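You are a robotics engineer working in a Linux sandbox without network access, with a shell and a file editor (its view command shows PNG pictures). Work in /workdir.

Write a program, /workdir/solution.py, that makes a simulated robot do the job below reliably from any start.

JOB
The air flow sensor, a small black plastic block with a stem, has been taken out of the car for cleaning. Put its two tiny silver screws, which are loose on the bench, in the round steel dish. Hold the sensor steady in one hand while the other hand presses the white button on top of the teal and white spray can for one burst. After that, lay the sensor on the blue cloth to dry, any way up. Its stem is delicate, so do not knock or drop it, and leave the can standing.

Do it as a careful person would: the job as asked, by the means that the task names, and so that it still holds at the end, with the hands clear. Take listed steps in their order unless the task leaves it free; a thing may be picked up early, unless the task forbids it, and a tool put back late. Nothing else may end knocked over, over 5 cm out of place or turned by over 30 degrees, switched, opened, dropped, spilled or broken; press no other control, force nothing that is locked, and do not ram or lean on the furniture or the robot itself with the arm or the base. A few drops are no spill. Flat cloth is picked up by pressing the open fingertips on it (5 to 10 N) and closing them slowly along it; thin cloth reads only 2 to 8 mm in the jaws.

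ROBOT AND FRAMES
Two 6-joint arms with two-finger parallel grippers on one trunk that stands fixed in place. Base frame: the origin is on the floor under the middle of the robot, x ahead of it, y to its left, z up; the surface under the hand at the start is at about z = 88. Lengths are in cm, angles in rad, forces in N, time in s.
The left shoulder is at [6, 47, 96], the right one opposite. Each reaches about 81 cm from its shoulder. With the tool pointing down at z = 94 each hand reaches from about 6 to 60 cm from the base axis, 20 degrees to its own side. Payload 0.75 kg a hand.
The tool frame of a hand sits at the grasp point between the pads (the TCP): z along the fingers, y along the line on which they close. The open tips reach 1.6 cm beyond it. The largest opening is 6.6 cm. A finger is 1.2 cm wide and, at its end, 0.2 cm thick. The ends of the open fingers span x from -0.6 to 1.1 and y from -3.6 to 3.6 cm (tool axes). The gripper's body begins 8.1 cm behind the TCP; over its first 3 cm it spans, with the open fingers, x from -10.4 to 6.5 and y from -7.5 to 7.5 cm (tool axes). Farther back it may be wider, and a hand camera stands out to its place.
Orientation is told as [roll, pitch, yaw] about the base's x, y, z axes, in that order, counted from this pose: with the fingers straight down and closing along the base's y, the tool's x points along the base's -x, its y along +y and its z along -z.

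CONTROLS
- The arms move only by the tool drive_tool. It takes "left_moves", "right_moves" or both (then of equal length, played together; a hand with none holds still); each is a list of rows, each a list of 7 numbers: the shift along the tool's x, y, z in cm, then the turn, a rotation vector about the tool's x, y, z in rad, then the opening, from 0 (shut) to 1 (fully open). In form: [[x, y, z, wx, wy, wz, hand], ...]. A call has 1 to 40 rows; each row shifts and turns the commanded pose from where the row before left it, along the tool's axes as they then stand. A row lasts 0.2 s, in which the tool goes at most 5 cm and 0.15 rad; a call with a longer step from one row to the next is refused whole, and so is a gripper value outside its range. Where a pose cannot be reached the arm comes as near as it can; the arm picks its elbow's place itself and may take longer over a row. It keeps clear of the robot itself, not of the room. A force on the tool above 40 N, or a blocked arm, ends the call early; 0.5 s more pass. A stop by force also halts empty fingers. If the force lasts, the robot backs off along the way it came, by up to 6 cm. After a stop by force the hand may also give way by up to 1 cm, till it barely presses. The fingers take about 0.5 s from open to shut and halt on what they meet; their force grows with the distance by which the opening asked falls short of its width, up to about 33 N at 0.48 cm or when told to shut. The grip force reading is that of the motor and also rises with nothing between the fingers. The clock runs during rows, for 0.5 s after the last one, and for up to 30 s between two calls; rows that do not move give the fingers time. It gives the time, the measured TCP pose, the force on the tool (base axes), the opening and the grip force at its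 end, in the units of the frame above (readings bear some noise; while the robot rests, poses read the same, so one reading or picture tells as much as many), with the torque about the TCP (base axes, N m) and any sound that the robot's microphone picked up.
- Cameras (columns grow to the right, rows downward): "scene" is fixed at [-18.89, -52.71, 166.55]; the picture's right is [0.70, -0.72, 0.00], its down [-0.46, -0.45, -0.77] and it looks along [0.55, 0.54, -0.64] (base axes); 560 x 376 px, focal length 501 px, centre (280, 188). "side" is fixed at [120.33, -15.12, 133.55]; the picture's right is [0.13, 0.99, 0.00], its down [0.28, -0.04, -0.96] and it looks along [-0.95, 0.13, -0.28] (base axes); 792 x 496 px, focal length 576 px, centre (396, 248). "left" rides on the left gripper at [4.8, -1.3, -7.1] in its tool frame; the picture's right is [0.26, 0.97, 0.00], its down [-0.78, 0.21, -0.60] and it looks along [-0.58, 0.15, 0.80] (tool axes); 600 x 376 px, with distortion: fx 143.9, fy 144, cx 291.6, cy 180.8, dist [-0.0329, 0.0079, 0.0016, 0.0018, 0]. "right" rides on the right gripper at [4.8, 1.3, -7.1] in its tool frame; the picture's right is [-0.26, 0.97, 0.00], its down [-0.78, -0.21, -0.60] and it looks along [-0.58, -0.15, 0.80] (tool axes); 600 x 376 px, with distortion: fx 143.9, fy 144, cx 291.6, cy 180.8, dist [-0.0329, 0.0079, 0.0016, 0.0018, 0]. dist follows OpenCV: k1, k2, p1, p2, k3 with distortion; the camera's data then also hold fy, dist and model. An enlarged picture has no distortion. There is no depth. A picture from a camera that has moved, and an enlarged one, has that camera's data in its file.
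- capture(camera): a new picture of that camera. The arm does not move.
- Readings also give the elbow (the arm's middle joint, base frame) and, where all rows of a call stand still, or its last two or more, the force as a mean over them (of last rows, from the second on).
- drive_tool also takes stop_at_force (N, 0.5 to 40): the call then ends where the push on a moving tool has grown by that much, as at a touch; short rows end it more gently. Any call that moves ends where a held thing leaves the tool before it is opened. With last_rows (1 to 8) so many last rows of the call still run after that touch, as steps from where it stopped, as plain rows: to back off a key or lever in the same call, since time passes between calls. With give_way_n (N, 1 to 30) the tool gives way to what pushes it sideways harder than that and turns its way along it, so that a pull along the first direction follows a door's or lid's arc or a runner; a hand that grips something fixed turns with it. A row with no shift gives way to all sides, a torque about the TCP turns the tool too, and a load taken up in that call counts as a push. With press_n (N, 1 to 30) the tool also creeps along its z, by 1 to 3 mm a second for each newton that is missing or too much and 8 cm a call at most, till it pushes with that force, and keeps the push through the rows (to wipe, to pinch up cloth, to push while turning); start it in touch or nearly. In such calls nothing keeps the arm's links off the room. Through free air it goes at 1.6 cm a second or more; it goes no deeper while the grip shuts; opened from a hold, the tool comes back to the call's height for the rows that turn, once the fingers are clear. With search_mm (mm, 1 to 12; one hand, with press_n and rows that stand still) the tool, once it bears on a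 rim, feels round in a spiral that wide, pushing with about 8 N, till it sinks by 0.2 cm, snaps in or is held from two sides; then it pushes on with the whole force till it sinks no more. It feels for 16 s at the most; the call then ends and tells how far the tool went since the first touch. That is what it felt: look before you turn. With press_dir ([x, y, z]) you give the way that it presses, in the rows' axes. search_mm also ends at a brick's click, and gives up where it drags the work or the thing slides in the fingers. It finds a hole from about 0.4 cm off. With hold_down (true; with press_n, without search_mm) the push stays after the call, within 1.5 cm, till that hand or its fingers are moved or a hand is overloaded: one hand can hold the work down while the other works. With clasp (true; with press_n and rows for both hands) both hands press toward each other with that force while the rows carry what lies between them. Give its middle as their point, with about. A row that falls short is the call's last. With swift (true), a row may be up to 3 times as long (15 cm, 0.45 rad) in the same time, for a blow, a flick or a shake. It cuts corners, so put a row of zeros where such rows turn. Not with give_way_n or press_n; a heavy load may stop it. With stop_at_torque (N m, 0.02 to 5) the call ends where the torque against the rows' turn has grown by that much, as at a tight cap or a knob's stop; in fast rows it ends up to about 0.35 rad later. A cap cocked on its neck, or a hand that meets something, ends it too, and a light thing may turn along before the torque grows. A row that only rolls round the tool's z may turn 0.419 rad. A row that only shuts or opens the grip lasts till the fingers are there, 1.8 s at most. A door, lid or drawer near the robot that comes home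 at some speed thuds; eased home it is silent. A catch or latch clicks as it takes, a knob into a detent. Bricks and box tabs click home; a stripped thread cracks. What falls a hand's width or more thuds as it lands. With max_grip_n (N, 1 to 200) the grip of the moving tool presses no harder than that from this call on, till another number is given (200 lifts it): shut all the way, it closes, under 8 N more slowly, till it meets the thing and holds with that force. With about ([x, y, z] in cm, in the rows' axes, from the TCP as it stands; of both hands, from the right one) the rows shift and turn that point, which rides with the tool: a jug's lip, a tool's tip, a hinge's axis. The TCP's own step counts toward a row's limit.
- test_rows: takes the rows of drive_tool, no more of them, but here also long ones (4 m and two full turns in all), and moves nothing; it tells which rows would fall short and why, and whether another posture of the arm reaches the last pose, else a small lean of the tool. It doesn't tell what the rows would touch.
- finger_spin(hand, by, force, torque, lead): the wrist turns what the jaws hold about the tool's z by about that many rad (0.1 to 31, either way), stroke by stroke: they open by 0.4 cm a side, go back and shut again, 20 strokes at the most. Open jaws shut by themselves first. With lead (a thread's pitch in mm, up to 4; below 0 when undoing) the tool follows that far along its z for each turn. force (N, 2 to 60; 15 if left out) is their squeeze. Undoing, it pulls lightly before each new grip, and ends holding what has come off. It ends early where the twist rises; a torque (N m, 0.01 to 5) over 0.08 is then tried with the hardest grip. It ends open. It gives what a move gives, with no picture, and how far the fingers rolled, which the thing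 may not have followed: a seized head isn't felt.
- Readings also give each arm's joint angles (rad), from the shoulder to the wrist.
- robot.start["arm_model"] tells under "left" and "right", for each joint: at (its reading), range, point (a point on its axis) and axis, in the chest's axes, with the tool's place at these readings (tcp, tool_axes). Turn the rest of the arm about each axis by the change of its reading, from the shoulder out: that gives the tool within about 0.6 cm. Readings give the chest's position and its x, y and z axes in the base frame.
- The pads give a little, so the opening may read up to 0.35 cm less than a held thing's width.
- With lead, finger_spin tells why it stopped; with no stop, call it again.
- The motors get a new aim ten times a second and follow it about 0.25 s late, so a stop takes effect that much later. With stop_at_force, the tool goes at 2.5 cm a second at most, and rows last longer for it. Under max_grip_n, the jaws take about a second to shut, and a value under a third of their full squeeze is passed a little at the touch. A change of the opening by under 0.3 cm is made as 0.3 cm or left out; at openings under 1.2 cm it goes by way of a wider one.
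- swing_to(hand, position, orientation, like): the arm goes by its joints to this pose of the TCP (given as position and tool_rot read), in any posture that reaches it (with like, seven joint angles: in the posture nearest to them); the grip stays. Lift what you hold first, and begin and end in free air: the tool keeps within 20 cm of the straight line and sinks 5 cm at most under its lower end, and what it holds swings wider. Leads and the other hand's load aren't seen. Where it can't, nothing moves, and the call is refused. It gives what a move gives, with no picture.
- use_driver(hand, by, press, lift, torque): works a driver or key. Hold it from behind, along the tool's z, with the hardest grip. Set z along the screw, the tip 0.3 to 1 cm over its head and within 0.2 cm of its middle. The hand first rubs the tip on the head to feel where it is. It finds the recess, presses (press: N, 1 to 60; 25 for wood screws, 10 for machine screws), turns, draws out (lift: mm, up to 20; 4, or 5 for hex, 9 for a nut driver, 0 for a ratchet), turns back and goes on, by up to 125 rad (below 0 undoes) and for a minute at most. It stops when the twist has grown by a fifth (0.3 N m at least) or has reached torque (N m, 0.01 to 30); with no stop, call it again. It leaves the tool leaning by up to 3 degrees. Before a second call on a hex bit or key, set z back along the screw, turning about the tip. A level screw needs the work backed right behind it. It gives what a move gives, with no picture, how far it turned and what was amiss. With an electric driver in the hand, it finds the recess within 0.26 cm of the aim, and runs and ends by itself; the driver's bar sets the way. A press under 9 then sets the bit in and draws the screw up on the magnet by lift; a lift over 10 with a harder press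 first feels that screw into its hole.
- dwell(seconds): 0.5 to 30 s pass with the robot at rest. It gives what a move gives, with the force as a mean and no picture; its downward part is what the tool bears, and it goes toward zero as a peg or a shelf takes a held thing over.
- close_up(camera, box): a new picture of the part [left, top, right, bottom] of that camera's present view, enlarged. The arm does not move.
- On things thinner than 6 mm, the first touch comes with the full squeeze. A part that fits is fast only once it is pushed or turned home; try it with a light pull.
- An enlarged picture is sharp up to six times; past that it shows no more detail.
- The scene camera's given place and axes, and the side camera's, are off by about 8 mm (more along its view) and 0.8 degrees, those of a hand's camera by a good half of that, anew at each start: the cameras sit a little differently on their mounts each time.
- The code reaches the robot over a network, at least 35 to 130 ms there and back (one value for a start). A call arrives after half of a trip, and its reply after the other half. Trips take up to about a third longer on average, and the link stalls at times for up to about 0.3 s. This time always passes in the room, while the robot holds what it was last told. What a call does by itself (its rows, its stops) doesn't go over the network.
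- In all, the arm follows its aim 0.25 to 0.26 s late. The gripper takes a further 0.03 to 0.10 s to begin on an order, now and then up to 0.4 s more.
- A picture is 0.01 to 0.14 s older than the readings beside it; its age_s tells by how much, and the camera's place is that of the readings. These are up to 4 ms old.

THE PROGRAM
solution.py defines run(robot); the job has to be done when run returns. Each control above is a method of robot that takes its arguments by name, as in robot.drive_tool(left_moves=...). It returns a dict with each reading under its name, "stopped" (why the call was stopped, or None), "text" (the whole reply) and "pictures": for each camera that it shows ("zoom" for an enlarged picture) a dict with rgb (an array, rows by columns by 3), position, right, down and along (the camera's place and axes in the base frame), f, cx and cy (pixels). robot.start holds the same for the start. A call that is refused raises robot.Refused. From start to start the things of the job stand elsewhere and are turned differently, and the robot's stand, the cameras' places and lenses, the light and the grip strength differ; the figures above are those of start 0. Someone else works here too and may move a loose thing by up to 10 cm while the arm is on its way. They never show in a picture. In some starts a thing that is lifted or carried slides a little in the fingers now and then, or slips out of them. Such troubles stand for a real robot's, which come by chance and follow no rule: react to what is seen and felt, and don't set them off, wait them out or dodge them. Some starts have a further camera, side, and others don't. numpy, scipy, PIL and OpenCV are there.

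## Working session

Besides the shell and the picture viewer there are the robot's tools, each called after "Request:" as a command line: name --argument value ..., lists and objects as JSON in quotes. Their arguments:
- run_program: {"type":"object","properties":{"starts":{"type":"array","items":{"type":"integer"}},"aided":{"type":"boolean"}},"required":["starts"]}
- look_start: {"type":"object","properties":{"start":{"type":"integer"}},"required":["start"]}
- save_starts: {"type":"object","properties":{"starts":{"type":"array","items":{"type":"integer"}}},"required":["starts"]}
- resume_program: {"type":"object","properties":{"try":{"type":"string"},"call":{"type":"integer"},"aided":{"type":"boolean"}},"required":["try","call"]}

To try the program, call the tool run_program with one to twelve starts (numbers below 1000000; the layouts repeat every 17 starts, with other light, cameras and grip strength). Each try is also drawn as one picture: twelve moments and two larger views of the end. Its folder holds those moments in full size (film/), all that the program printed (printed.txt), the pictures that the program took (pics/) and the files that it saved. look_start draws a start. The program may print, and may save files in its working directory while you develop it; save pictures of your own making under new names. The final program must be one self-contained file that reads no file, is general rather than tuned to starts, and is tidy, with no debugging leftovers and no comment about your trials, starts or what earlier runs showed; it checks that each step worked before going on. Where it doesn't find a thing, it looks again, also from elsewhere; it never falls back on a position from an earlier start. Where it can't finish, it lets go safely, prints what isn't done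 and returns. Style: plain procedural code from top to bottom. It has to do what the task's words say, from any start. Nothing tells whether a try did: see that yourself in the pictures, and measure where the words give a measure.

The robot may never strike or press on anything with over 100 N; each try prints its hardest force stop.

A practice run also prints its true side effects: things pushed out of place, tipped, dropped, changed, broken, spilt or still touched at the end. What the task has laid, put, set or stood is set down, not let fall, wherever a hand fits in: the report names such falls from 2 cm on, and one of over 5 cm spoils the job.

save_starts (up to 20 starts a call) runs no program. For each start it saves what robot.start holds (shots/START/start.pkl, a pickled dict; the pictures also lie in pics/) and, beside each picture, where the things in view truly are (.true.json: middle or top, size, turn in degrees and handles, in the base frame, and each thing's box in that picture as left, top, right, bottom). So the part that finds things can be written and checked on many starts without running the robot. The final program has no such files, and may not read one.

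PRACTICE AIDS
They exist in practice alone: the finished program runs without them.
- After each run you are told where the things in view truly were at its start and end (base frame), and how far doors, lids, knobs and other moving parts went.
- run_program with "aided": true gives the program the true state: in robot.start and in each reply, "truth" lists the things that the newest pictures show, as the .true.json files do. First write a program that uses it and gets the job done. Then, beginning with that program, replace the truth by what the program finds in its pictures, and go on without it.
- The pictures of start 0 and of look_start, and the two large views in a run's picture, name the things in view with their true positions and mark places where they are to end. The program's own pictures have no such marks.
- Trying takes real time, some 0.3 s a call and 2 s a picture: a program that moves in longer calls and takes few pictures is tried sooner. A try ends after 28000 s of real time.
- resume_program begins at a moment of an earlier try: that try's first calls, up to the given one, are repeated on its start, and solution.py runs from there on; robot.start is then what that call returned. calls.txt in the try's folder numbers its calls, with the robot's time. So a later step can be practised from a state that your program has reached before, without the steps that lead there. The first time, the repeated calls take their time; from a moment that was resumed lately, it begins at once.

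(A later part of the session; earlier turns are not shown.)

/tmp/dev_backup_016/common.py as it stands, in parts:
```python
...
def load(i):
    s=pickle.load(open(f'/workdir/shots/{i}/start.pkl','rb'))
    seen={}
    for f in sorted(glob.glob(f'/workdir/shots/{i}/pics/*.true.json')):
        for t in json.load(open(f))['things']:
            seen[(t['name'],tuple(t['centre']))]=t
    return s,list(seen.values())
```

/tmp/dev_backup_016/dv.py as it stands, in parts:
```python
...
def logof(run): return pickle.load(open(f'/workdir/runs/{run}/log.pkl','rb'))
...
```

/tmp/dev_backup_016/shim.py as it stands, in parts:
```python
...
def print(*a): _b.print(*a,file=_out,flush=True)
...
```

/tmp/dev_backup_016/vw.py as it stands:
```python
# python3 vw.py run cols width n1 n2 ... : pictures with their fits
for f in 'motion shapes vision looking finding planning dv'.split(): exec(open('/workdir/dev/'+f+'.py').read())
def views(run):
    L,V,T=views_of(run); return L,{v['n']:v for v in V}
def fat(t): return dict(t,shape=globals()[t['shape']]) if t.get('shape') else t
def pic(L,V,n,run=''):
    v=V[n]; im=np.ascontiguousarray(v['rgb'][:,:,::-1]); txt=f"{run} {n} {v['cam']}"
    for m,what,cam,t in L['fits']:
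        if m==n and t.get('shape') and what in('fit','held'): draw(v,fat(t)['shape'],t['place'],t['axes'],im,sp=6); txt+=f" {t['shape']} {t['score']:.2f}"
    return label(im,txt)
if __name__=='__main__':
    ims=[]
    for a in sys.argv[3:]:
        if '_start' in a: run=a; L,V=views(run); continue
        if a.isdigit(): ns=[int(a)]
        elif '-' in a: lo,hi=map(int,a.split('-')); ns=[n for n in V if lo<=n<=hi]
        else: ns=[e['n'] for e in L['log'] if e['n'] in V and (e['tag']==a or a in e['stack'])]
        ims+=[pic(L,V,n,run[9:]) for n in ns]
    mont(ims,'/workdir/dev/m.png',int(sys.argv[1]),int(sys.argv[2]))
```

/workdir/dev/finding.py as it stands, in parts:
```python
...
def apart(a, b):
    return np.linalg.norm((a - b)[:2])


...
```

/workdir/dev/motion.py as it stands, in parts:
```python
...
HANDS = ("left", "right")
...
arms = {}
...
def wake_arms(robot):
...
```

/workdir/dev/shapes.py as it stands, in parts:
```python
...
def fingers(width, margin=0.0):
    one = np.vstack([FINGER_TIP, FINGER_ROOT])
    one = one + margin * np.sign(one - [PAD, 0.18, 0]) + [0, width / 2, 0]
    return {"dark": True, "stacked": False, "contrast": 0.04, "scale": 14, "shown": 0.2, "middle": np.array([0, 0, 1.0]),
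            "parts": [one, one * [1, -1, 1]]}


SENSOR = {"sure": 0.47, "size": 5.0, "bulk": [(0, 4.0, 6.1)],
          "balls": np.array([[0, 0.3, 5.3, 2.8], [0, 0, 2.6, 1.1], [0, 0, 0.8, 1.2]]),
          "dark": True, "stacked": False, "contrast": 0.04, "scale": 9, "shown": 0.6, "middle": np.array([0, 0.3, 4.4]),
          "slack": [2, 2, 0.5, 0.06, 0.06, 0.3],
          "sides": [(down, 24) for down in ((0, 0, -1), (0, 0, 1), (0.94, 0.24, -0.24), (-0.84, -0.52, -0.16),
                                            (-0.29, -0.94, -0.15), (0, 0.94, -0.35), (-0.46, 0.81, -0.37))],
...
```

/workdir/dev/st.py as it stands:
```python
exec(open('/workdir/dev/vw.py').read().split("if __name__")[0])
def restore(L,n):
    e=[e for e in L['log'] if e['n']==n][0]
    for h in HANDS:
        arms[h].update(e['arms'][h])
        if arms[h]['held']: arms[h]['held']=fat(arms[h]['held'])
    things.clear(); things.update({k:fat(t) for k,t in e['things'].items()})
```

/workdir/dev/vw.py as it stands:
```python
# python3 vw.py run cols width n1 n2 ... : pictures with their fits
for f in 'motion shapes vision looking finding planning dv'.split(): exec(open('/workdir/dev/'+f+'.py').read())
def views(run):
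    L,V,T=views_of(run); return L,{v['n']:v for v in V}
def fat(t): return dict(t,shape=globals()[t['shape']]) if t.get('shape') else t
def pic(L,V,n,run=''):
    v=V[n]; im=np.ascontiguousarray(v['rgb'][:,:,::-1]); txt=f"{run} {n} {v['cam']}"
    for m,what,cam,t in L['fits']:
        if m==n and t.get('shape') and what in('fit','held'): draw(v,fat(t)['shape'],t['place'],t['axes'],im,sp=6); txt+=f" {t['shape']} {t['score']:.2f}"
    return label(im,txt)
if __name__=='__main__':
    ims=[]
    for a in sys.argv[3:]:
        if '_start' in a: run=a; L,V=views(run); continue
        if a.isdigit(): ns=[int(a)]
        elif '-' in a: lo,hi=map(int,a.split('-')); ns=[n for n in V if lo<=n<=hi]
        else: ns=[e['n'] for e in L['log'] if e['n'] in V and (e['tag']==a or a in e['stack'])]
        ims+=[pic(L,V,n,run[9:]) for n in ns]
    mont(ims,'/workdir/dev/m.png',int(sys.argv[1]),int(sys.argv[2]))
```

Request:
run_program --starts '[39,46,47,48,49,50,51,52,53,54]' --aided true

```text
start 39: the program ran to its end; ended at 347 s after 190 calls; force stops 0; side effects: cross-head screw was let fall 2 cm into its place; picture: runs/022_start39/film.png
truly, at the start (base frame, cm): cross-head screw middle [31.1, -3.5, 88.9], turned -3.0 degrees; steel parts dish middle [61.3, -0.6, 90.1], turned 19.0 degrees; cross-head screw middle [39.9, -11.4, 88.9], turned 166.0 degrees; air flow sensor middle [43.3, -35.3, 91.0], turned 127.0 degrees; spray button middle [42.0, -18.0, 107.3], slid to -0.0 (shut 0.0, open 0.3); shop cloth middle [58.0, -21.0, 88.1], its own corners [[47.1, -12.2, 88.1], [49.3, -31.9, 88.1], [69.0, -29.9, 88.3], [66.9, -10.0, 88.1]], 100% lying open; sensor cleaner can middle [42.0, -18.0, 97.1], turned -90.0 degrees
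truly, at the end (base frame, cm): cross-head screw middle [61.4, 0.1, 89.7], turned 42.0 degrees; steel parts dish middle [61.3, -0.6, 90.1], turned 19.0 degrees; cross-head screw middle [58.9, 2.1, 89.7], turned -166.0 degrees; air flow sensor middle [57.5, -21.7, 89.6], turned -162.0 degrees; spray button middle [42.0, -18.0, 107.3], slid to -0.0 (shut 0.0, open 0.3); shop cloth middle [58.0, -21.0, 88.1], its own corners [[47.1, -12.2, 88.1], [49.3, -31.9, 88.1], [69.0, -29.9, 88.3], [66.9, -10.1, 88.1]], 100% lying open; sensor cleaner can middle [42.0, -18.0, 97.1], turned -90.0 degrees
truly, parts that move: spray button slides from 0 (shut) to 3 (open) mm: -0 at the start, -0 to 1.9 on the way, -0 at the end; erase key slides from 0 (shut) to 2 (open) mm: -0 at the start, -0 to -0 on the way, -0 at the end; data key slides from 0 (shut) to 2 (open) mm: -0 at the start, -0 to -0 on the way, -0 at the end; read key slides from 0 (shut) to 2 (open) mm: -0 at the start, -0 to -0 on the way, -0 at the end

start 46: the program ran to its end; ended at 319 s after 171 calls; force stops 0; side effects: none; picture: runs/022_start46/film.png
truly, at the start (base frame, cm): cross-head screw middle [27.7, 13.8, 88.9], turned -52.0 degrees; steel parts dish middle [52.6, 14.6, 90.1], turned -17.0 degrees; cross-head screw middle [32.8, 19.8, 88.9], turned -71.0 degrees; air flow sensor middle [42.3, -30.9, 91.0], turned 164.0 degrees; spray button middle [37.0, -13.0, 107.3], slid to -0.0 (shut 0.0, open 0.3); shop cloth middle [53.0, -16.0, 88.1], its own corners [[42.1, -7.2, 88.1], [44.3, -26.9, 88.1], [64.0, -24.9, 88.3], [61.9, -5.0, 88.1]], 100% lying open; cross-head screwdriver middle [44.4, -56.8, 89.3], turned -82.0 degrees; torch middle [52.2, -58.0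, 90.2], turned -78.0 degrees; sensor cleaner can middle [37.0, -13.0, 97.1], turned -90.0 degrees; data key middle [58.1, 30.0, 90.7], slid to -0.0 (shut 0.0, open 0.2); read key middle [61.1, 31.7, 90.7], slid to -0.0 (shut 0.0, open 0.2); pliers middle [64.0, -50.0, 88.8], turned 80.0 degrees; erase key middle [61.1, 28.3, 90.7], slid to -0.0 (shut 0.0, open 0.2); fault code reader middle [62.3, 30.0, 89.1], turned -90.0 degrees
truly, at the end (base frame, cm): cross-head screw middle [53.5, 13.4, 89.7], turned -85.0 degrees; steel parts dish middle [52.6, 14.6, 90.1], turned -16.0 degrees; cross-head screw middle [50.8, 14.4, 89.7], turned -13.0 degrees; air flow sensor middle [54.2, -16.8, 89.5], turned 172.0 degrees; spray button middle [37.0, -13.0, 107.3], slid to -0.0 (shut 0.0, open 0.3); shop cloth middle [53.2, -16.1, 88.1], its own corners [[42.2, -7.4, 88.1], [44.5, -27.1, 88.1], [64.2, -24.8, 88.3], [61.9, -5.0, 88.1]], 100% lying open; cross-head screwdriver middle [44.4, -56.8, 89.3], turned -82.0 degrees; torch middle [52.2, -58.0, 90.2], turned -78.0 degrees; sensor cleaner can middle [37.0, -13.0, 97.1], turned -90.0 degrees; data key middle [58.1, 30.0, 90.7], slid to -0.0 (shut 0.0, open 0.2); read key middle [61.1, 31.7, 90.7], slid to -0.0 (shut 0.0, open 0.2); pliers middle [64.0, -50.0, 88.8], turned 80.0 degrees; erase key middle [61.1, 28.3, 90.7], slid to -0.0 (shut 0.0, open 0.2)
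truly, parts that move: spray button slides from 0 (shut) to 3 (open) mm: -0 at the start, -0 to 2.1 on the way, -0 at the end; data key slides from 0 (shut) to 2 (open) mm: -0 at the start, -0 to -0 on the way, -0 at the end; read key slides from 0 (shut) to 2 (open) mm: -0 at the start, -0 to -0 on the way, -0 at the end; erase key slides from 0 (shut) to 2 (open) mm: -0 at the start, -0 to -0 on the way, -0 at the end

start 47: the program ran to its end; ended at 341 s after 189 calls; force stops 0; side effects: none; picture: runs/022_start47/film.png
truly, at the start (base frame, cm): cross-head screw middle [46.1, 8.5, 88.9], turned 82.0 degrees; steel parts dish middle [62.0, 5.4, 90.1], turned 57.0 degrees; cross-head screw middle [49.7, 13.2, 88.9], turned 76.0 degrees; air flow sensor middle [48.1, -40.6, 91.0], turned 108.0 degrees; spray button middle [42.0, -18.0, 107.3], slid to -0.0 (shut 0.0, open 0.3); shop cloth middle [58.0, -21.0, 88.1], its own corners [[47.1, -12.2, 88.1], [49.3, -31.9, 88.1], [69.0, -29.9, 88.3], [66.9, -10.0, 88.1]], 100% lying open; sensor cleaner can middle [42.0, -18.0, 97.1], turned -90.0 degrees
truly, at the end (base frame, cm): cross-head screw middle [62.6, 5.6, 89.7], turned 37.0 degrees; steel parts dish middle [62.0, 5.4, 90.1], turned 57.0 degrees; cross-head screw middle [64.0, 5.9, 89.7], turned 64.0 degrees; air flow sensor middle [60.7, -21.0, 89.6], turned 176.0 degrees; spray button middle [42.0, -18.0, 107.3], slid to -0.0 (shut 0.0, open 0.3); shop cloth middle [58.0, -21.0, 88.1], its own corners [[47.1, -12.2, 88.1], [49.3, -31.9, 88.1], [69.0, -29.9, 88.3], [66.9, -10.0, 88.1]], 100% lying open; sensor cleaner can middle [42.0, -18.0, 97.1], turned -90.0 degrees
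truly, parts that move: spray button slides from 0 (shut) to 3 (open) mm: -0 at the start, -0 to 2 on the way, -0 at the end; data key slides from 0 (shut) to 2 (open) mm: -0 at the start, -0 to -0 on the way, -0 at the end; erase key slides from 0 (shut) to 2 (open) mm: -0 at the start, -0 to -0 on the way, -0 at the end; read key slides from 0 (shut) to 2 (open) mm: -0 at the start, -0 to -0 on the way, -0 at the end

start 48: the program ran to its end; ended at 338 s after 205 calls; force stops 0; side effects: none; picture: runs/022_start48/film.png
truly, at the start (base frame, cm): cross-head screw middle [33.3, -6.5, 88.9], turned -81.0 degrees; steel parts dish middle [60.3, 6.5, 90.1], turned -142.0 degrees; cross-head screw middle [46.8, -2.1, 88.9], turned 172.0 degrees; air flow sensor middle [34.3, -36.5, 91.0], turned 4.0 degrees; spray button middle [37.0, -13.0, 107.3], slid to -0.0 (shut 0.0, open 0.3); shop cloth middle [53.0, -16.0, 88.1], its own corners [[42.1, -7.2, 88.1], [44.3, -26.9, 88.1], [64.0, -24.9, 88.3], [61.9, -5.0, 88.1]], 100% lying open; sensor cleaner can middle [37.0, -13.0, 97.1], turned -90.0 degrees; data key middle [58.1, 30.0, 90.7], slid to -0.0 (shut 0.0, open 0.2); cross-head screwdriver middle [58.5, -56.8, 89.3], turned -82.0 degrees; read key middle [61.1, 31.7, 90.7], slid to -0.0 (shut 0.0, open 0.2); erase key middle [61.1, 28.3, 90.7], slid to -0.0 (shut 0.0, open 0.2); fault code reader middle [62.3, 30.0, 89.1], turned -90.0 degrees
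truly, at the end (base frame, cm): cross-head screw middle [61.4, 5.6, 89.7], turned -130.0 degrees; steel parts dish middle [60.3, 6.5, 90.1], turned -142.0 degrees; cross-head screw middle [58.4, 7.4, 89.7], turned 113.0 degrees; air flow sensor middle [53.1, -16.2, 89.6], turned -163.0 degrees; spray button middle [37.0, -13.0, 107.3], slid to -0.0 (shut 0.0, open 0.3); shop cloth middle [53.0, -16.0, 88.1], its own corners [[42.1, -7.2, 88.1], [44.2, -26.9, 88.1], [64.0, -24.9, 88.3], [61.9, -5.0, 88.1]], 100% lying open; sensor cleaner can middle [37.0, -13.0, 97.1], turned -90.0 degrees; cross-head screwdriver middle [58.5, -56.8, 89.3], turned -82.0 degrees; data key middle [58.1, 30.0, 90.7], slid to -0.0 (shut 0.0, open 0.2); read key middle [61.1, 31.7, 90.7], slid to -0.0 (shut 0.0, open 0.2); erase key middle [61.1, 28.3, 90.7], slid to -0.0 (shut 0.0, open 0.2)
truly, parts that move: spray button slides from 0 (shut) to 3 (open) mm: -0 at the start, -0 to 2 on the way, -0 at the end; data key slides from 0 (shut) to 2 (open) mm: -0 at the start, -0 to -0 on the way, -0 at the end; read key slides from 0 (shut) to 2 (open) mm: -0 at the start, -0 to -0 on the way, -0 at the end; erase key slides from 0 (shut) to 2 (open) mm: -0 at the start, -0 to -0 on the way, -0 at the end

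start 49: the program ran to its end; ended at 423 s after 218 calls; force stops 0; side effects: none; picture: runs/022_start49/film.png
truly, at the start (base frame, cm): cross-head screw middle [40.3, 19.5, 88.9], turned 166.0 degrees; steel parts dish middle [54.8, 19.3, 90.1], turned -167.0 degrees; cross-head screw middle [40.4, 3.6, 88.9], turned -55.0 degrees; air flow sensor middle [49.2, -43.2, 91.0], turned -44.0 degrees; spray button middle [37.0, -8.0, 107.3], slid to -0.0 (shut 0.0, open 0.3); shop cloth middle [53.0, -11.0, 88.1], its own corners [[42.1, -2.2, 88.1], [44.3, -21.9, 88.1], [64.0, -19.9, 88.3], [61.9, 0.0, 88.1]], 100% lying open; data key middle [58.1, 35.0, 90.7], slid to -0.0 (shut 0.0, open 0.2); cross-head screwdriver middle [59.5, -51.8, 89.3], turned -82.0 degrees; read key middle [61.1, 36.7, 90.7], slid to -0.0 (shut 0.0, open 0.2); erase key middle [61.1, 33.3, 90.7], slid to -0.0 (shut 0.0, open 0.2); fault code reader middle [62.3, 35.0, 89.1], turned -90.0 degrees; sensor cleaner can middle [37.0, -8.0, 97.1], turned -90.0 degrees
truly, at the end (base frame, cm): cross-head screw middle [57.2, 19.3, 89.7], turned 139.0 degrees; steel parts dish middle [54.8, 19.3, 90.1], turned -167.0 degrees; cross-head screw middle [55.7, 18.3, 89.7], turned -28.0 degrees; air flow sensor middle [53.5, -11.5, 89.6], turned -178.0 degrees; spray button middle [37.0, -8.0, 107.3], slid to -0.0 (shut 0.0, open 0.3); shop cloth middle [53.0, -11.0, 88.1], its own corners [[42.1, -2.1, 88.1], [44.3, -21.9, 88.1], [64.0, -19.8, 88.3], [61.9, 0.0, 88.1]], 100% lying open; data key middle [58.1, 35.0, 90.7], slid to -0.0 (shut 0.0, open 0.2); cross-head screwdriver middle [59.5, -51.8, 89.3], turned -82.0 degrees; read key middle [61.1, 36.7, 90.7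], slid to -0.0 (shut 0.0, open 0.2); erase key middle [61.1, 33.3, 90.7], slid to -0.0 (shut 0.0, open 0.2); fault code reader middle [62.3, 35.0, 89.1], turned -90.0 degrees; sensor cleaner can middle [37.0, -8.0, 97.1], turned -90.0 degrees
truly, parts that move: spray button slides from 0 (shut) to 3 (open) mm: -0 at the start, -0 to 2 on the way, -0 at the end; data key slides from 0 (shut) to 2 (open) mm: -0 at the start, -0 to -0 on the way, -0 at the end; read key slides from 0 (shut) to 2 (open) mm: -0 at the start, -0 to -0 on the way, -0 at the end; erase key slides from 0 (shut) to 2 (open) mm: -0 at the start, -0 to -0 on the way, -0 at the end

start 50: the program ran to its end; ended at 415 s after 218 calls; force stops 0; side effects: none; picture: runs/022_start50/film.png
truly, at the start (base frame, cm): steel parts dish middle [53.0, 16.8, 90.1], turned -158.0 degrees; cross-head screw middle [40.0, 1.5, 88.9], turned -58.0 degrees; air flow sensor middle [36.5, -27.7, 91.0], turned -176.0 degrees; spray button middle [37.0, -8.0, 107.3], slid to -0.0 (shut 0.0, open 0.3); shop cloth middle [53.0, -11.0, 88.1], its own corners [[42.1, -2.2, 88.1], [44.3, -21.9, 88.1], [64.0, -19.9, 88.3], [61.9, 0.0, 88.1]], 100% lying open; cross-head screwdriver middle [47.4, -51.8, 89.3], turned -82.0 degrees; torch middle [55.2, -53.0, 90.2], turned -78.0 degrees; data key middle [58.1, 35.0, 90.7], slid to -0.0 (shut 0.0, open 0.2); read key middle [61.1, 36.7, 90.7], slid to -0.0 (shut 0.0, open 0.2); erase key middle [61.1, 33.3, 90.7], slid to -0.0 (shut 0.0, open 0.2); fault code reader middle [62.3, 35.0, 89.1], turned -90.0 degrees; sensor cleaner can middle [37.0, -8.0, 97.1], turned -90.0 degrees
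truly, at the end (base frame, cm): steel parts dish middle [53.0, 16.8, 90.1], turned -158.0 degrees; cross-head screw middle [52.7, 17.1, 89.7], turned -105.0 degrees; air flow sensor middle [52.7, -10.1, 89.6], turned -165.0 degrees; spray button middle [37.0, -8.0, 107.3], slid to -0.0 (shut 0.0, open 0.3); shop cloth middle [53.0, -11.0, 88.1], its own corners [[42.1, -2.1, 88.1], [44.2, -21.9, 88.1], [64.0, -19.9, 88.3], [61.9, 0.0, 88.1]], 100% lying open; cross-head screwdriver middle [47.4, -51.8, 89.3], turned -82.0 degrees; torch middle [55.2, -53.0, 90.2], turned -78.0 degrees; data key middle [58.1, 35.0, 90.7], slid to -0.0 (shut 0.0, open 0.2); read key middle [61.1, 36.7, 90.7], slid to -0.0 (shut 0.0, open 0.2); erase key middle [61.1, 33.3, 90.7], slid to -0.0 (shut 0.0, open 0.2); fault code reader middle [62.3, 35.0, 89.1], turned -90.0 degrees; sensor cleaner can middle [37.0, -8.0, 97.1], turned -90.0 degrees
truly, parts that move: spray button slides from 0 (shut) to 3 (open) mm: -0 at the start, -0 to 2.3 on the way, -0 at the end; data key slides from 0 (shut) to 2 (open) mm: -0 at the start, -0 to -0 on the way, -0 at the end; read key slides from 0 (shut) to 2 (open) mm: -0 at the start, -0 to -0 on the way, -0 at the end; erase key slides from 0 (shut) to 2 (open) mm: -0 at the start, -0 to -0 on the way, -0 at the end

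start 51: the program ran to its end; ended at 428 s after 224 calls; force stops 0; side effects: none; picture: runs/022_start51/film.png
truly, at the start (base frame, cm): cross-head screw middle [26.1, -5.8, 88.9], turned -79.0 degrees; steel parts dish middle [52.2, 12.6, 90.1], turned 128.0 degrees; cross-head screw middle [37.7, 1.0, 88.9], turned -1.0 degrees; air flow sensor middle [31.7, -29.6, 91.0], turned -43.0 degrees; spray button middle [37.0, -13.0, 107.3], slid to -0.0 (shut 0.0, open 0.3); shop cloth middle [53.0, -16.0, 88.1], its own corners [[42.1, -7.2, 88.1], [44.3, -26.9, 88.1], [64.0, -24.9, 88.3], [61.9, -5.0, 88.1]], 100% lying open; cross-head screwdriver middle [42.9, -56.8, 89.3], turned -82.0 degrees; torch middle [50.7, -58.0, 90.2], turned -78.0 degrees; sensor cleaner can middle [37.0, -13.0, 97.1], turned -90.0 degrees; data key middle [58.1, 30.0, 90.7], slid to -0.0 (shut 0.0, open 0.2); read key middle [61.1, 31.7, 90.7], slid to -0.0 (shut 0.0, open 0.2); pliers middle [62.5, -50.0, 88.8], turned 80.0 degrees; erase key middle [61.1, 28.3, 90.7], slid to -0.0 (shut 0.0, open 0.2); fault code reader middle [62.3, 30.0, 89.1], turned -90.0 degrees
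truly, at the end (base frame, cm): cross-head screw middle [52.1, 10.5, 89.7], turned -93.0 degrees; steel parts dish middle [52.2, 12.6, 90.1], turned 128.0 degrees; cross-head screw middle [56.1, 8.9, 89.7], turned 6.0 degrees; air flow sensor middle [54.0, -15.3, 89.6], turned 176.0 degrees; spray button middle [37.0, -13.0, 107.3], slid to -0.0 (shut 0.0, open 0.3); shop cloth middle [53.2, -16.2, 88.1], its own corners [[42.2, -7.5, 88.1], [44.5, -27.2, 88.1], [64.2, -25.0, 88.3], [61.9, -5.2, 88.1]], 100% lying open; cross-head screwdriver middle [42.9, -56.8, 89.3], turned -82.0 degrees; torch middle [50.7, -58.0, 90.2], turned -78.0 degrees; sensor cleaner can middle [37.0, -13.0, 97.1], turned -90.0 degrees; data key middle [58.1, 30.0, 90.7], slid to -0.0 (shut 0.0, open 0.2); pliers middle [62.5, -50.0, 88.8], turned 80.0 degrees; read key middle [61.1, 31.7, 90.7], slid to -0.0 (shut 0.0, open 0.2); erase key middle [61.1, 28.3, 90.7], slid to -0.0 (shut 0.0, open 0.2)
truly, parts that move: spray button slides from 0 (shut) to 3 (open) mm: -0 at the start, -0 to 1.9 on the way, -0 at the end; data key slides from 0 (shut) to 2 (open) mm: -0 at the start, -0 to -0 on the way, -0 at the end; read key slides from 0 (shut) to 2 (open) mm: -0 at the start, -0 to -0 on the way, -0 at the end; erase key slides from 0 (shut) to 2 (open) mm: -0 at the start, -0 to -0 on the way, -0 at the end

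start 52: the program ran to its end; ended at 372 s after 209 calls; force stops 0; side effects: none; picture: runs/022_start52/film.png
truly, at the start (base frame, cm): cross-head screw middle [23.5, 11.7, 88.9], turned -117.0 degrees; steel parts dish middle [51.8, 10.6, 90.1], turned -162.0 degrees; cross-head screw middle [33.0, 2.2, 88.9], turned -34.0 degrees; air flow sensor middle [29.4, -32.3, 91.0], turned -57.0 degrees; spray button middle [37.0, -13.0, 107.3], slid to -0.0 (shut 0.0, open 0.3); shop cloth middle [53.0, -16.0, 88.1], its own corners [[42.1, -7.2, 88.1], [44.3, -26.9, 88.1], [64.0, -24.9, 88.3], [61.9, -5.0, 88.1]], 100% lying open; cross-head screwdriver middle [45.9, -56.8, 89.3], turned -82.0 degrees; torch middle [53.7, -58.0, 90.2], turned -78.0 degrees; sensor cleaner can middle [37.0, -13.0, 97.1], turned -90.0 degrees; data key middle [58.1, 30.0, 90.7], slid to -0.0 (shut 0.0, open 0.2); read key middle [61.1, 31.7, 90.7], slid to -0.0 (shut 0.0, open 0.2); erase key middle [61.1, 28.3, 90.7], slid to -0.0 (shut 0.0, open 0.2); fault code reader middle [62.3, 30.0, 89.1], turned -90.0 degrees
truly, at the end (base frame, cm): cross-head screw middle [53.6, 11.2, 89.7], turned -142.0 degrees; steel parts dish middle [51.8, 10.6, 90.1], turned -162.0 degrees; cross-head screw middle [51.4, 7.2, 89.7], turned -78.0 degrees; air flow sensor middle [52.5, -16.3, 89.6], turned -73.0 degrees; spray button middle [37.0, -13.0, 107.3], slid to -0.0 (shut 0.0, open 0.3); shop cloth middle [54.9, -19.6, 88.1], its own corners [[47.5, -7.7, 88.1], [43.1, -27.1, 88.1], [62.4, -31.5, 88.3], [66.7, -12.0, 88.1]], 100% lying open; cross-head screwdriver middle [45.9, -56.8, 89.3], turned -82.0 degrees; torch middle [53.7, -58.0, 90.2], turned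 -78.0 degrees; sensor cleaner can middle [37.0, -13.0, 97.1], turned -90.0 degrees; data key middle [58.1, 30.0, 90.7], slid to -0.0 (shut 0.0, open 0.2); read key middle [61.1, 31.7, 90.7], slid to -0.0 (shut 0.0, open 0.2); erase key middle [61.1, 28.3, 90.7], slid to -0.0 (shut 0.0, open 0.2)
truly, parts that move: spray button slides from 0 (shut) to 3 (open) mm: -0 at the start, -0 to 2.2 on the way, -0 at the end; data key slides from 0 (shut) to 2 (open) mm: -0 at the start, -0 to -0 on the way, -0 at the end; read key slides from 0 (shut) to 2 (open) mm: -0 at the start, -0 to -0 on the way, -0 at the end; erase key slides from 0 (shut) to 2 (open) mm: -0 at the start, -0 to -0 on the way, -0 at the end

start 53: the program ran to its end; ended at 355 s after 197 calls; force stops 0; side effects: none; picture: runs/022_start53/film.png
truly, at the start (base frame, cm): cross-head screw middle [32.5, -3.7, 88.9], turned 36.0 degrees; steel parts dish middle [64.6, 10.9, 90.1], turned -95.0 degrees; cross-head screw middle [38.4, 8.7, 88.9], turned -12.0 degrees; air flow sensor middle [51.9, -33.0, 91.0], turned 59.0 degrees; spray button middle [37.0, -13.0, 107.3], slid to -0.0 (shut 0.0, open 0.3); shop cloth middle [53.0, -16.0, 88.1], its own corners [[42.1, -7.2, 88.1], [44.3, -26.9, 88.1], [64.0, -24.9, 88.3], [61.9, -5.0, 88.1]], 100% lying open; sensor cleaner can middle [37.0, -13.0, 97.1], turned -90.0 degrees; data key middle [58.1, 30.0, 90.7], slid to -0.0 (shut 0.0, open 0.2); cross-head screwdriver middle [58.7, -56.8, 89.3], turned -82.0 degrees; read key middle [61.1, 31.7, 90.7], slid to -0.0 (shut 0.0, open 0.2); erase key middle [61.1, 28.3, 90.7], slid to -0.0 (shut 0.0, open 0.2); fault code reader middle [62.3, 30.0, 89.1], turned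 -90.0 degrees
truly, at the end (base frame, cm): steel parts dish middle [64.6, 10.9, 90.1], turned -95.0 degrees; cross-head screw middle [65.6, 11.4, 89.7], turned 56.0 degrees; air flow sensor middle [54.0, -14.5, 89.6], turned -180.0 degrees; spray button middle [37.0, -13.0, 107.3], slid to -0.0 (shut 0.0, open 0.3); shop cloth middle [52.9, -15.9, 88.1], its own corners [[42.1, -7.1, 88.1], [44.2, -26.8, 88.1], [63.9, -24.8, 88.3], [61.8, -4.9, 88.1]], 100% lying open; sensor cleaner can middle [37.0, -13.0, 97.1], turned -90.0 degrees; data key middle [58.1, 30.0, 90.7], slid to -0.0 (shut 0.0, open 0.2); cross-head screwdriver middle [58.7, -56.8, 89.3], turned -82.0 degrees; read key middle [61.1, 31.7, 90.7], slid to -0.0 (shut 0.0, open 0.2); erase key middle [61.1, 28.3, 90.7], slid to -0.0 (shut 0.0, open 0.2)
truly, parts that move: spray button slides from 0 (shut) to 3 (open) mm: -0 at the start, -0 to 2.1 on the way, -0 at the end; data key slides from 0 (shut) to 2 (open) mm: -0 at the start, -0 to -0 on the way, -0 at the end; read key slides from 0 (shut) to 2 (open) mm: -0 at the start, -0 to -0 on the way, -0 at the end; erase key slides from 0 (shut) to 2 (open) mm: -0 at the start, -0 to -0 on the way, -0 at the end

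start 54: the program ran to its end; ended at 366 s after 187 calls; force stops 0; side effects: none; picture: runs/022_start54/film.png
truly, at the start (base frame, cm): cross-head screw middle [31.4, -8.8, 88.9], turned 77.0 degrees; steel parts dish middle [53.1, 15.9, 90.1], turned 108.0 degrees; cross-head screw middle [30.7, 9.1, 88.9], turned -122.0 degrees; air flow sensor middle [38.1, -25.6, 91.0], turned -86.0 degrees; spray button middle [37.0, -8.0, 107.3], slid to -0.0 (shut 0.0, open 0.3); shop cloth middle [53.0, -11.0, 88.1], its own corners [[42.1, -2.2, 88.1], [44.3, -21.9, 88.1], [64.0, -19.9, 88.3], [61.9, 0.0, 88.1]], 100% lying open; cross-head screwdriver middle [44.8, -51.8, 89.3], turned -82.0 degrees; torch middle [52.6, -53.0, 90.2], turned -78.0 degrees; data key middle [58.1, 35.0, 90.7], slid to -0.0 (shut 0.0, open 0.2); read key middle [61.1, 36.7, 90.7], slid to -0.0 (shut 0.0, open 0.2); erase key middle [61.1, 33.3, 90.7], slid to -0.0 (shut 0.0, open 0.2); fault code reader middle [62.3, 35.0, 89.1], turned -90.0 degrees; sensor cleaner can middle [37.0, -8.0, 97.1], turned -90.0 degrees; pliers middle [64.4, -45.0, 88.8], turned 80.0 degrees
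truly, at the end (base frame, cm): cross-head screw middle [52.0, 15.7, 89.7], turned 63.0 degrees; steel parts dish middle [53.1, 15.9, 90.1], turned 108.0 degrees; cross-head screw middle [53.4, 13.9, 89.7], turned -111.0 degrees; air flow sensor middle [52.3, -7.0, 89.4], turned -30.0 degrees; spray button middle [37.0, -8.0, 107.3], slid to -0.0 (shut 0.0, open 0.3); shop cloth middle [53.1, -10.9, 88.1], its own corners [[42.3, -1.9, 88.1], [44.2, -21.7, 88.1], [64.0, -19.8, 88.3], [62.1, 0.0, 88.1]], 100% lying open; cross-head screwdriver middle [44.8, -51.8, 89.3], turned -82.0 degrees; torch middle [52.6, -53.0, 90.2], turned -78.0 degrees; data key middle [58.1, 35.0, 90.7], slid to -0.0 (shut 0.0, open 0.2); read key middle [61.1, 36.7, 90.7], slid to -0.0 (shut 0.0, open 0.2); erase key middle [61.1, 33.3, 90.7], slid to -0.0 (shut 0.0, open 0.2); fault code reader middle [62.3, 35.0, 89.1], turned -90.0 degrees; sensor cleaner can middle [37.0, -8.0, 97.1], turned -90.0 degrees; pliers middle [64.4, -45.0, 88.8], turned 80.0 degrees
truly, parts that move: spray button slides from 0 (shut) to 3 (open) mm: -0 at the start, -0 to 2.2 on the way, -0 at the end; data key slides from 0 (shut) to 2 (open) mm: -0 at the start, -0 to -0 on the way, -0 at the end; read key slides from 0 (shut) to 2 (open) mm: -0 at the start, -0 to -0 on the way, -0 at the end; erase key slides from 0 (shut) to 2 (open) mm: -0 at the start, -0 to -0 on the way, -0 at the end
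```

```bash
cd /workdir/dev; python3 rep.py 022 | cut -c1-420; python3 mv.py 022 | cut -c1-200; python3 - <<'E'
import pickle,numpy as np
L=pickle.load(open('/workdir/runs/022_start52/log.pkl','rb')); last=None
for e in L['log']:
    c=[t['centre'] for t in e.get('truth',[]) if t['name']=='shop cloth']; s=[t['centre'] for t in e.get('truth',[]) if t['name']=='air flow sensor']
    if c and (c[0]!=last or e['n']>185): print(e['n'],e.get('time_s'),c,s,e['stack'][-5:-1],e.get('right_position'),e.get('right_gripper_width'),e.get('right_wrist_force')); last=c[0]
E
```

```text
022_start39 m0.76 | m0.82 | g32 | in dish 1 | g76 | in dish 2 | nozzle [-1.   -0.04  0.  ] | CLICK[157] | off [-14.   -0.6   1.7] | b60/1.00 | b52/1.00 | touch [-0.28  0.15 -0.15] | b49/1.00 | The job is done. | END calls 190 time 347.4 cpu 120 | press [-0.05  0.17 -1.27] 3.73 True
022_start46 m0.77 | m0.79 | g27 | in dish 1 | g68 | in dish 2 | nozzle [-1.    0.02  0.  ] | CLICK[138] | off [-10.3  -1.2   1.7] | b60/1.00 | b43/1.00 | touch [0.25 0.04 0.21] | b46/1.00 | The job is done. | END calls 171 time 318.9 cpu 128 | press [-0.07  0.19 -1.24] 3.76 True
022_start47 m0.77 | m0.8 | g29 | in dish 1 | g76 | in dish 2 | nozzle [-1.    0.05  0.  ] | CLICK[156] | off [-10.6  -0.4   1.9] | b56/1.00 | b42/1.00 | touch [ 0.17  0.05 -0.09] | b45/1.00 | The job is done. | END calls 189 time 340.9 cpu 102 | press [-0.06  0.18 -1.17] 3.83 True
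022_start48 m0.8 | m0.68 | g35 | in dish 1 | g82 | in dish 2 | nozzle [-1.    0.01  0.  ] | CLICK[174] | off [-12.8  -0.8   2.1] | b60/1.00 | b42/1.00 | touch [ 0.06 -0.06  0.22] | b49/1.00 | The job is done. | END calls 205 time 337.9 cpu 104 | press [-0.08  0.02 -1.  ] 5.0 True
022_start49 m0.78 | m0.83 | g41 | in dish 1 | g89 | g95 | g95 | in dish 2 | nozzle [-1.   -0.01  0.  ] | CLICK[190] | off [-13.9   0.7   1.7] | b51/1.00 | b46/1.00 | touch [ 0.04 -0.12  0.99] | b51/1.00 | The job is done. | END calls 218 time 422.8 cpu 189 | press [ 0.14 -0.02 -1.31] 4.69 True
022_start50 m0.79 | m0.81 | g42 | in dish 1 | g94 | g101 | in dish 2 | nozzle [-1.   -0.02  0.  ] | CLICK[181] | off [-13.   -2.2   1.8] | b53/1.00 | b42/1.00 | touch [ 0.16  0.13 -0.83] | b51/1.00 | The job is done. | END calls 218 time 414.8 cpu 172 | press [ 0.13  0.04 -1.01] 4.99 True
022_start51 m0.79 | m0.82 | g36 | g41 | g44 | in dish 1 | g102 | g106 | g111 | in dish 2 | nozzle [-1.   -0.02  0.  ] | CLICK[193] | off [-10.6  -1.    2. ] | b60/1.00 | b41/1.00 | touch [0.01 0.01 0.09] | b49/1.00 | The job is done. | END calls 224 time 427.9 cpu 167 | press [ 0.32  0.02 -1.18] 3.82 True
022_start52 m0.75 | m0.8 | g37 | in dish 1 | g89 | g94 | in dish 2 | 
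   !!137 the way to the sensor has to be planned anew. | nozzle [-1.    0.03  0.  ] | CLICK[177] | off [-12.9   1.2  -0.4] | b37/1.00 | b40/1.00 | touch [-0.04  0.1  -0.06] | b51/1.00 | The job is done. | END calls 209 time 372.1 cpu 141 | press [-0.03 -0.09 -0.99] 4.01 True
022_start53 m0.76 | m0.83 | g35 | g38 | in dish 1 | g93 | g98 | in dish 2 | nozzle [-1.   -0.05  0.  ] | CLICK[166] | off [-11.7  -0.1   1.2] | b60/1.00 | b42/1.00 | touch [ 0.03  0.23 -0.08] | b47/1.00 | The job is done. | END calls 197 time 355.1 cpu 120 | press [ 0.13 -0.14 -1.21] 0.79 True
022_start54 m0.79 | m0.83 | g29 | in dish 1 | g67 | g73 | in dish 2 | nozzle [-1.    0.02  0.  ] | CLICK[153] | off [-12.    0.    1.2] | b60/1.00 | b47/1.00 | touch [ 0.15 -0.05 -0.08] | b37/1.00 | The job is done. | END calls 187 time 366.3 cpu 153 | press [-0.01 -0.16 -1.16] 0.84 True
022_start50 6 7 t None cross-head screw [40.   1.5 88.9] [22.6 -4.  88.9] 18.2 tcp -1 find>search_view>enlarge
022_start52 134 135 t 243.8 air flow sensor [ 29.4 -32.3  91. ] [ 30.6 -26.8  89.5] 5.6 tcp 10.8 pick_sensor>travel>follow>drive
022_start52 198 199 t 353.6 shop cloth [ 53.  -16.   88.1] [ 53.3 -16.5  88.1] 0.6 tcp 4.3 set_sensor_down>touch_down><genexpr>>sink>drive
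022_start52 199 200 t 354.5 shop cloth [ 53.3 -16.5  88.1] [ 53.9 -17.7  88.1] 1.3 tcp 4.1 set_sensor_down>touch_down><genexpr>>sink>drive
022_start52 200 201 t 355.5 shop cloth [ 53.9 -17.7  88.1] [ 54.3 -18.4  88.1] 0.8 tcp 4.1 set_sensor_down>touch_down>drive
1 None [[53.0, -16.0, 88.1]] [[29.4, -32.3, 91.0]] ['persist', 'survey', 'measure_mount', 'look'] None None None
186 338.9 [[53.0, -16.0, 88.1]] [[38.8, -24.8, 113.2]] ['persist', 'lay_sensor', 'travel', 'follow'] [41.18, -24.74, 115.35] 3.17 [-11.7, -6.2, -9.1]
187 342.4 [[53.0, -16.0, 88.1]] [[52.6, -16.3, 98.2]] ['persist', 'lay_sensor', 'travel', 'follow'] [55.09, -16.39, 100.4] 3.17 [4.6, 2.4, 1.3]
188 None [[53.0, -16.0, 88.1]] [[52.6, -16.3, 98.2]] ['persist', 'lay_sensor', 'off_cloth', 'look'] None None None
189 None [[53.0, -16.0, 88.1]] [[52.6, -16.3, 98.2]] ['persist', 'lay_sensor', 'see_held_sensor', 'look'] None None None
190 345.3 [[53.0, -16.0, 88.1]] [[52.5, -16.6, 92.5]] ['persist', 'lay_sensor', 'travel', 'follow'] [54.96, -16.73, 94.75] 3.17 [7.5, 4.5, 0.8]
191 None [[53.0, -16.0, 88.1]] [[52.5, -16.6, 92.5]] ['persist', 'lay_sensor', 'off_cloth', 'look'] None None None
192 346.9 [[53.0, -16.0, 88.1]] [[52.5, -16.6, 91.2]] ['lay_sensor', 'set_sensor_down', 'reach', 'follow'] [54.93, -16.77, 93.41] 3.17 [5.9, 1.5, 0.5]
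193 347.8 [[53.0, -16.0, 88.1]] [[52.5, -16.6, 90.9]] ['set_sensor_down', 'touch_down', '<genexpr>', 'sink'] [54.91, -16.77, 93.12] 3.17 [-2.3, -1.7, 4.5]
194 348.8 [[53.0, -16.0, 88.1]] [[52.5, -16.6, 90.6]] ['set_sensor_down', 'touch_down', '<genexpr>', 'sink'] [54.89, -16.78, 92.86] 3.17 [-0.5, -1.9, 5.9]
195 349.8 [[53.0, -16.0, 88.1]] [[52.5, -16.6, 90.4]] ['set_sensor_down', 'touch_down', '<genexpr>', 'sink'] [54.89, -16.8, 92.61] 3.17 [1.9, 0.8, 5.5]
196 350.7 [[53.0, -16.0, 88.1]] [[52.5, -16.6, 90.1]] ['set_sensor_down', 'touch_down', '<genexpr>', 'sink'] [54.92, -16.8, 92.39] 3.17 [2.0, 1.5, 5.3]
197 351.7 [[53.0, -16.0, 88.1]] [[52.5, -16.6, 89.9]] ['set_sensor_down', 'touch_down', '<genexpr>', 'sink'] [54.92, -16.76, 92.2] 3.17 [2.2, 0.0, 5.9]
198 352.6 [[53.0, -16.0, 88.1]] [[52.5, -16.6, 89.7]] ['set_sensor_down', 'touch_down', '<genexpr>', 'sink'] [54.88, -16.8, 91.92] 3.17 [1.9, 1.8, 6.3]
199 353.6 [[53.3, -16.5, 88.1]] [[52.5, -16.5, 89.7]] ['set_sensor_down', 'touch_down', '<genexpr>', 'sink'] [54.92, -16.68, 91.91] 3.17 [0.6, 1.5, 6.4]
200 354.5 [[53.9, -17.7, 88.1]] [[52.6, -16.4, 89.6]] ['set_sensor_down', 'touch_down', '<genexpr>', 'sink'] [54.97, -16.59, 91.89] 3.17 [1.5, 0.4, 12.8]
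201 355.5 [[54.3, -18.4, 88.1]] [[52.4, -16.3, 89.6]] ['persist', 'lay_sensor', 'set_sensor_down', 'touch_down'] [54.9, -16.54, 91.88] 3.17 [-5.2, -2.9, -3.4]
202 358.3 [[54.9, -19.6, 88.1]] [[52.5, -16.3, 89.6]] ['lay_sensor', 'set_sensor_down', 'let_go', 'set_fingers'] [54.87, -16.42, 91.93] 4.58 [-4.1, -0.9, 0.2]
203 361.3 [[54.9, -19.6, 88.1]] [[52.5, -16.3, 89.6]] ['set_sensor_down', 'let_go', 'shift', 'follow'] [51.73, -19.47, 99.47] 4.58 [-4.8, -0.5, -5.6]
204 363.5 [[54.9, -19.6, 88.1]] [[52.5, -16.3, 89.6]] ['lay_sensor', 'set_sensor_down', 'let_go', 'set_fingers'] [51.68, -19.43, 99.48] 6.58 [3.4, 2.3, 1.7]
205 None [[54.9, -19.6, 88.1]] [[52.5, -16.3, 89.6]] ['lay_sensor', 'track', 'look_closely', 'look'] None None None
206 None [[54.9, -19.6, 88.1]] [[52.5, -16.3, 89.6]] ['lay_sensor', 'sensor_on_cloth', 'off_cloth', 'look'] None None None
207 366.3 [[54.9, -19.6, 88.1]] [[52.5, -16.3, 89.6]] ['withdraw', 'back_off', 'works', 'set_fingers'] [51.68, -19.45, 99.46] 6.58 [1.9, 2.6, 1.3]
208 368.1 [[54.9, -19.6, 88.1]] [[52.5, -16.3, 89.6]] ['withdraw', 'back_off', 'works', 'set_fingers'] [51.67, -19.46, 99.45] 6.58 [2.2, 1.5, 1.1]
209 372.1 [[54.9, -19.6, 88.1]] [[52.5, -16.3, 89.6]] ['withdraw', 'park', 'travel', 'follow'] [29.77, -46.71, 116.19] 6.58 [-0.7, 2.0, -0.3]
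```

```bash
cd /workdir/dev; cat > t53.py <<'E'
exec(open("/workdir/dev/st.py").read())
runs=sorted(os.path.basename(p) for g in sys.argv[1:] for p in glob.glob(f'/workdir/runs/{g}_*'))
for run in runs:
    L=logof(run)
    class R: start=L['start']
    wake_arms(R); G=L['log']
    S=[e for e in G if 'set_sensor_down' in e['stack']]
    if not S: continue
    K=[e for e in S if 'sink' in e['stack']]; e=K[-1]; restore(L,e['n']); h=holder=[h for h in HANDS if arms[h]['held']][0]; a=arms[h]; held=a['held']
    pts=np.vstack(SENSOR['parts'])@held['axes'].T+held['place']; tips=np.vstack(fingers(held['width'])['parts']); tips2=np.vstack(fingers(held['width']+1.4)['parts'])
    free=(tips@a['axes'][2]).min()-(pts@a['axes'][2]).min(); free2=(tips2@a['axes'][2]).min()-(pts@a['axes'][2]).min()
    C=lambda e:np.array([t['centre'] for t in e['truth'] if t['name']=='shop cloth'][0])
    z=[S[len(S)-len(K)-4][h+'_position'][2]]+[e[h+'_position'][2] for e in K]; lag=np.array(z[1:])-z[0]+0.25*np.arange(1,len(z))
    print(run,f"w {held['width']:.1f} free {free:.2f} {free2:.2f} tilt {np.arccos(-a['axes'][2,2]):.2f} cloth {apart(C(S[0]),C(S[-4])):.1f} {apart(C(S[0]),C(S[-1])):.1f} lag",lag.round(2))
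E
python3 t53.py 018 019 020 022 | cut -c1-150
```

```text
018_start10 w 3.9 free 1.13 1.10 tilt 0.98 cloth 0.2 0.2 lag [0.25 0.38 0.3  0.48 0.52 0.49 0.4  0.56 0.79]
018_start13 w 3.9 free 1.02 0.84 tilt 0.76 cloth 0.0 0.1 lag [0.25 0.25 0.29 0.28 0.22 0.31 0.44 0.66]
018_start14 w 4.0 free 1.04 0.87 tilt 0.73 cloth 0.0 0.0 lag [0.25 0.29 0.28 0.25 0.42 0.63 0.88]
018_start15 w 3.9 free 1.24 1.07 tilt 0.76 cloth 0.0 0.0 lag [0.25 0.48 0.71]
018_start16 w 4.0 free 0.81 0.59 tilt 0.75 cloth 0.0 0.0 lag [0.25 0.14 0.18 0.13 0.21 0.28 0.24 0.23 0.31 0.52 0.77]
018_start22 w 3.9 free 1.11 0.93 tilt 0.78 cloth 0.0 0.1 lag [0.25 0.07 0.2  0.27 0.21 0.17 0.39 0.61]
019_start34 w 4.0 free 1.00 0.79 tilt 0.74 cloth 0.1 0.2 lag [0.25 0.12 0.24 0.09 0.2  0.43 0.67]
019_start35 w 4.0 free 0.89 0.70 tilt 0.60 cloth 0.0 0.0 lag [0.25 0.32 0.3  0.35 0.32 0.34 0.48 0.67 0.91]
019_start36 w 3.9 free 0.92 0.75 tilt 0.78 cloth 0.0 0.1 lag [0.25 0.2  0.18 0.21 0.23 0.19 0.4  0.62 0.85]
019_start37 w 4.2 free 0.65 0.28 tilt 0.83 cloth 0.4 0.4 lag [0.25 0.32 0.22 0.23 0.27 0.29 0.44 0.65 0.86]
019_start40 w 3.0 free 1.08 0.76 tilt 0.60 cloth 0.0 0.0 lag [0.25 0.47 0.47 0.5  0.43 0.4  0.42 0.42 0.53 0.78]
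019_start41 w 3.9 free 1.16 1.00 tilt 0.58 cloth 0.4 0.5 lag [0.25 0.27 0.21 0.27 0.46 0.71]
019_start42 w 4.0 free 1.04 0.86 tilt 0.77 cloth 0.0 0.0 lag [0.25 0.27 0.25 0.17 0.21 0.12 0.19 0.42 0.69 0.94]
019_start43 w 4.0 free 1.00 0.80 tilt 0.74 cloth 0.0 0.0 lag [0.25 0.22 0.27 0.37 0.34 0.3  0.25 0.28 0.44 0.67]
019_start44 w 3.9 free 0.99 0.82 tilt 0.73 cloth 0.1 0.1 lag [0.25 0.3  0.3  0.26 0.24 0.31 0.29 0.38 0.59 0.84]
019_start45 w 4.0 free 0.79 0.78 tilt 0.24 cloth 0.8 0.8 lag [0.25 0.28 0.24 0.31 0.4  0.32 0.28 0.41 0.66]
020_start35 w 4.0 free 1.01 0.78 tilt 0.74 cloth 0.0 0.0 lag [0.25 0.2  0.27 0.24 0.36 0.26 0.41 0.58 0.84]
020_start36 w 3.9 free 0.94 0.77 tilt 0.76 cloth 0.0 0.0 lag [0.25 0.27 0.3  0.28 0.2  0.35 0.59 0.86]
020_start37 w 4.1 free 0.67 0.29 tilt 0.84 cloth 0.7 0.6 lag [0.25 0.2  0.19 0.09 0.23 0.25 0.47 0.52 0.72]
020_start38 w 3.9 free 0.13 0.12 tilt 0.45 cloth 1.3 1.3 lag [0.25 0.32 0.23 0.26 0.36 0.58 0.78]
020_start39 w 3.9 free 0.95 0.78 tilt 0.77 cloth 0.0 0.0 lag [0.25 0.27 0.24 0.24 0.24 0.27 0.28 0.29 0.46 0.71]
020_start45 w 4.1 free 0.68 0.27 tilt 0.86 cloth 0.4 0.4 lag [0.25 0.36 0.4  0.51 0.65 0.69 0.89]
022_start39 w 4.0 free 0.89 0.71 tilt 0.75 cloth 0.0 0.0 lag [0.25 0.35 0.37 0.21 0.21 0.25 0.37 0.62]
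022_start46 w 3.9 free 1.02 0.83 tilt 0.77 cloth 0.2 0.2 lag [0.25 0.25 0.32 0.34 0.36 0.45 0.69]
022_start47 w 3.9 free 1.20 1.05 tilt 0.78 cloth 0.0 0.0 lag [0.25 0.33 0.29 0.32 0.29 0.42 0.63 0.88 1.12]
022_start48 w 3.9 free 1.14 0.97 tilt 0.76 cloth 0.0 0.0 lag [0.25 0.25 0.29 0.28 0.42 0.65 0.88]
022_start49 w 3.9 free 1.02 0.85 tilt 0.78 cloth 0.0 0.0 lag [0.25 0.37 0.56 0.81]
022_start50 w 4.0 free 0.89 0.71 tilt 0.75 cloth 0.0 0.0 lag [0.25 0.25 0.24 0.24 0.25 0.3  0.23 0.33 0.25 0.44 0.69]
022_start51 w 4.0 free 1.02 0.80 tilt 0.74 cloth 0.3 0.3 lag [0.25 0.29 0.23 0.17 0.3  0.41 0.52 0.76]
022_start52 w 3.2 free 1.74 1.58 tilt 0.56 cloth 2.7 4.1 lag [0.25 0.24 0.24 0.27 0.33 0.3  0.54 0.77]
022_start53 w 4.0 free 0.98 0.79 tilt 0.75 cloth 0.0 0.1 lag [0.25 0.22 0.25 0.26 0.26 0.31 0.49 0.75]
022_start54 w 4.2 free 0.79 0.42 tilt 0.83 cloth 0.2 0.1 lag [0.25 0.28 0.21 0.21 0.24 0.21 0.41 0.61]
```

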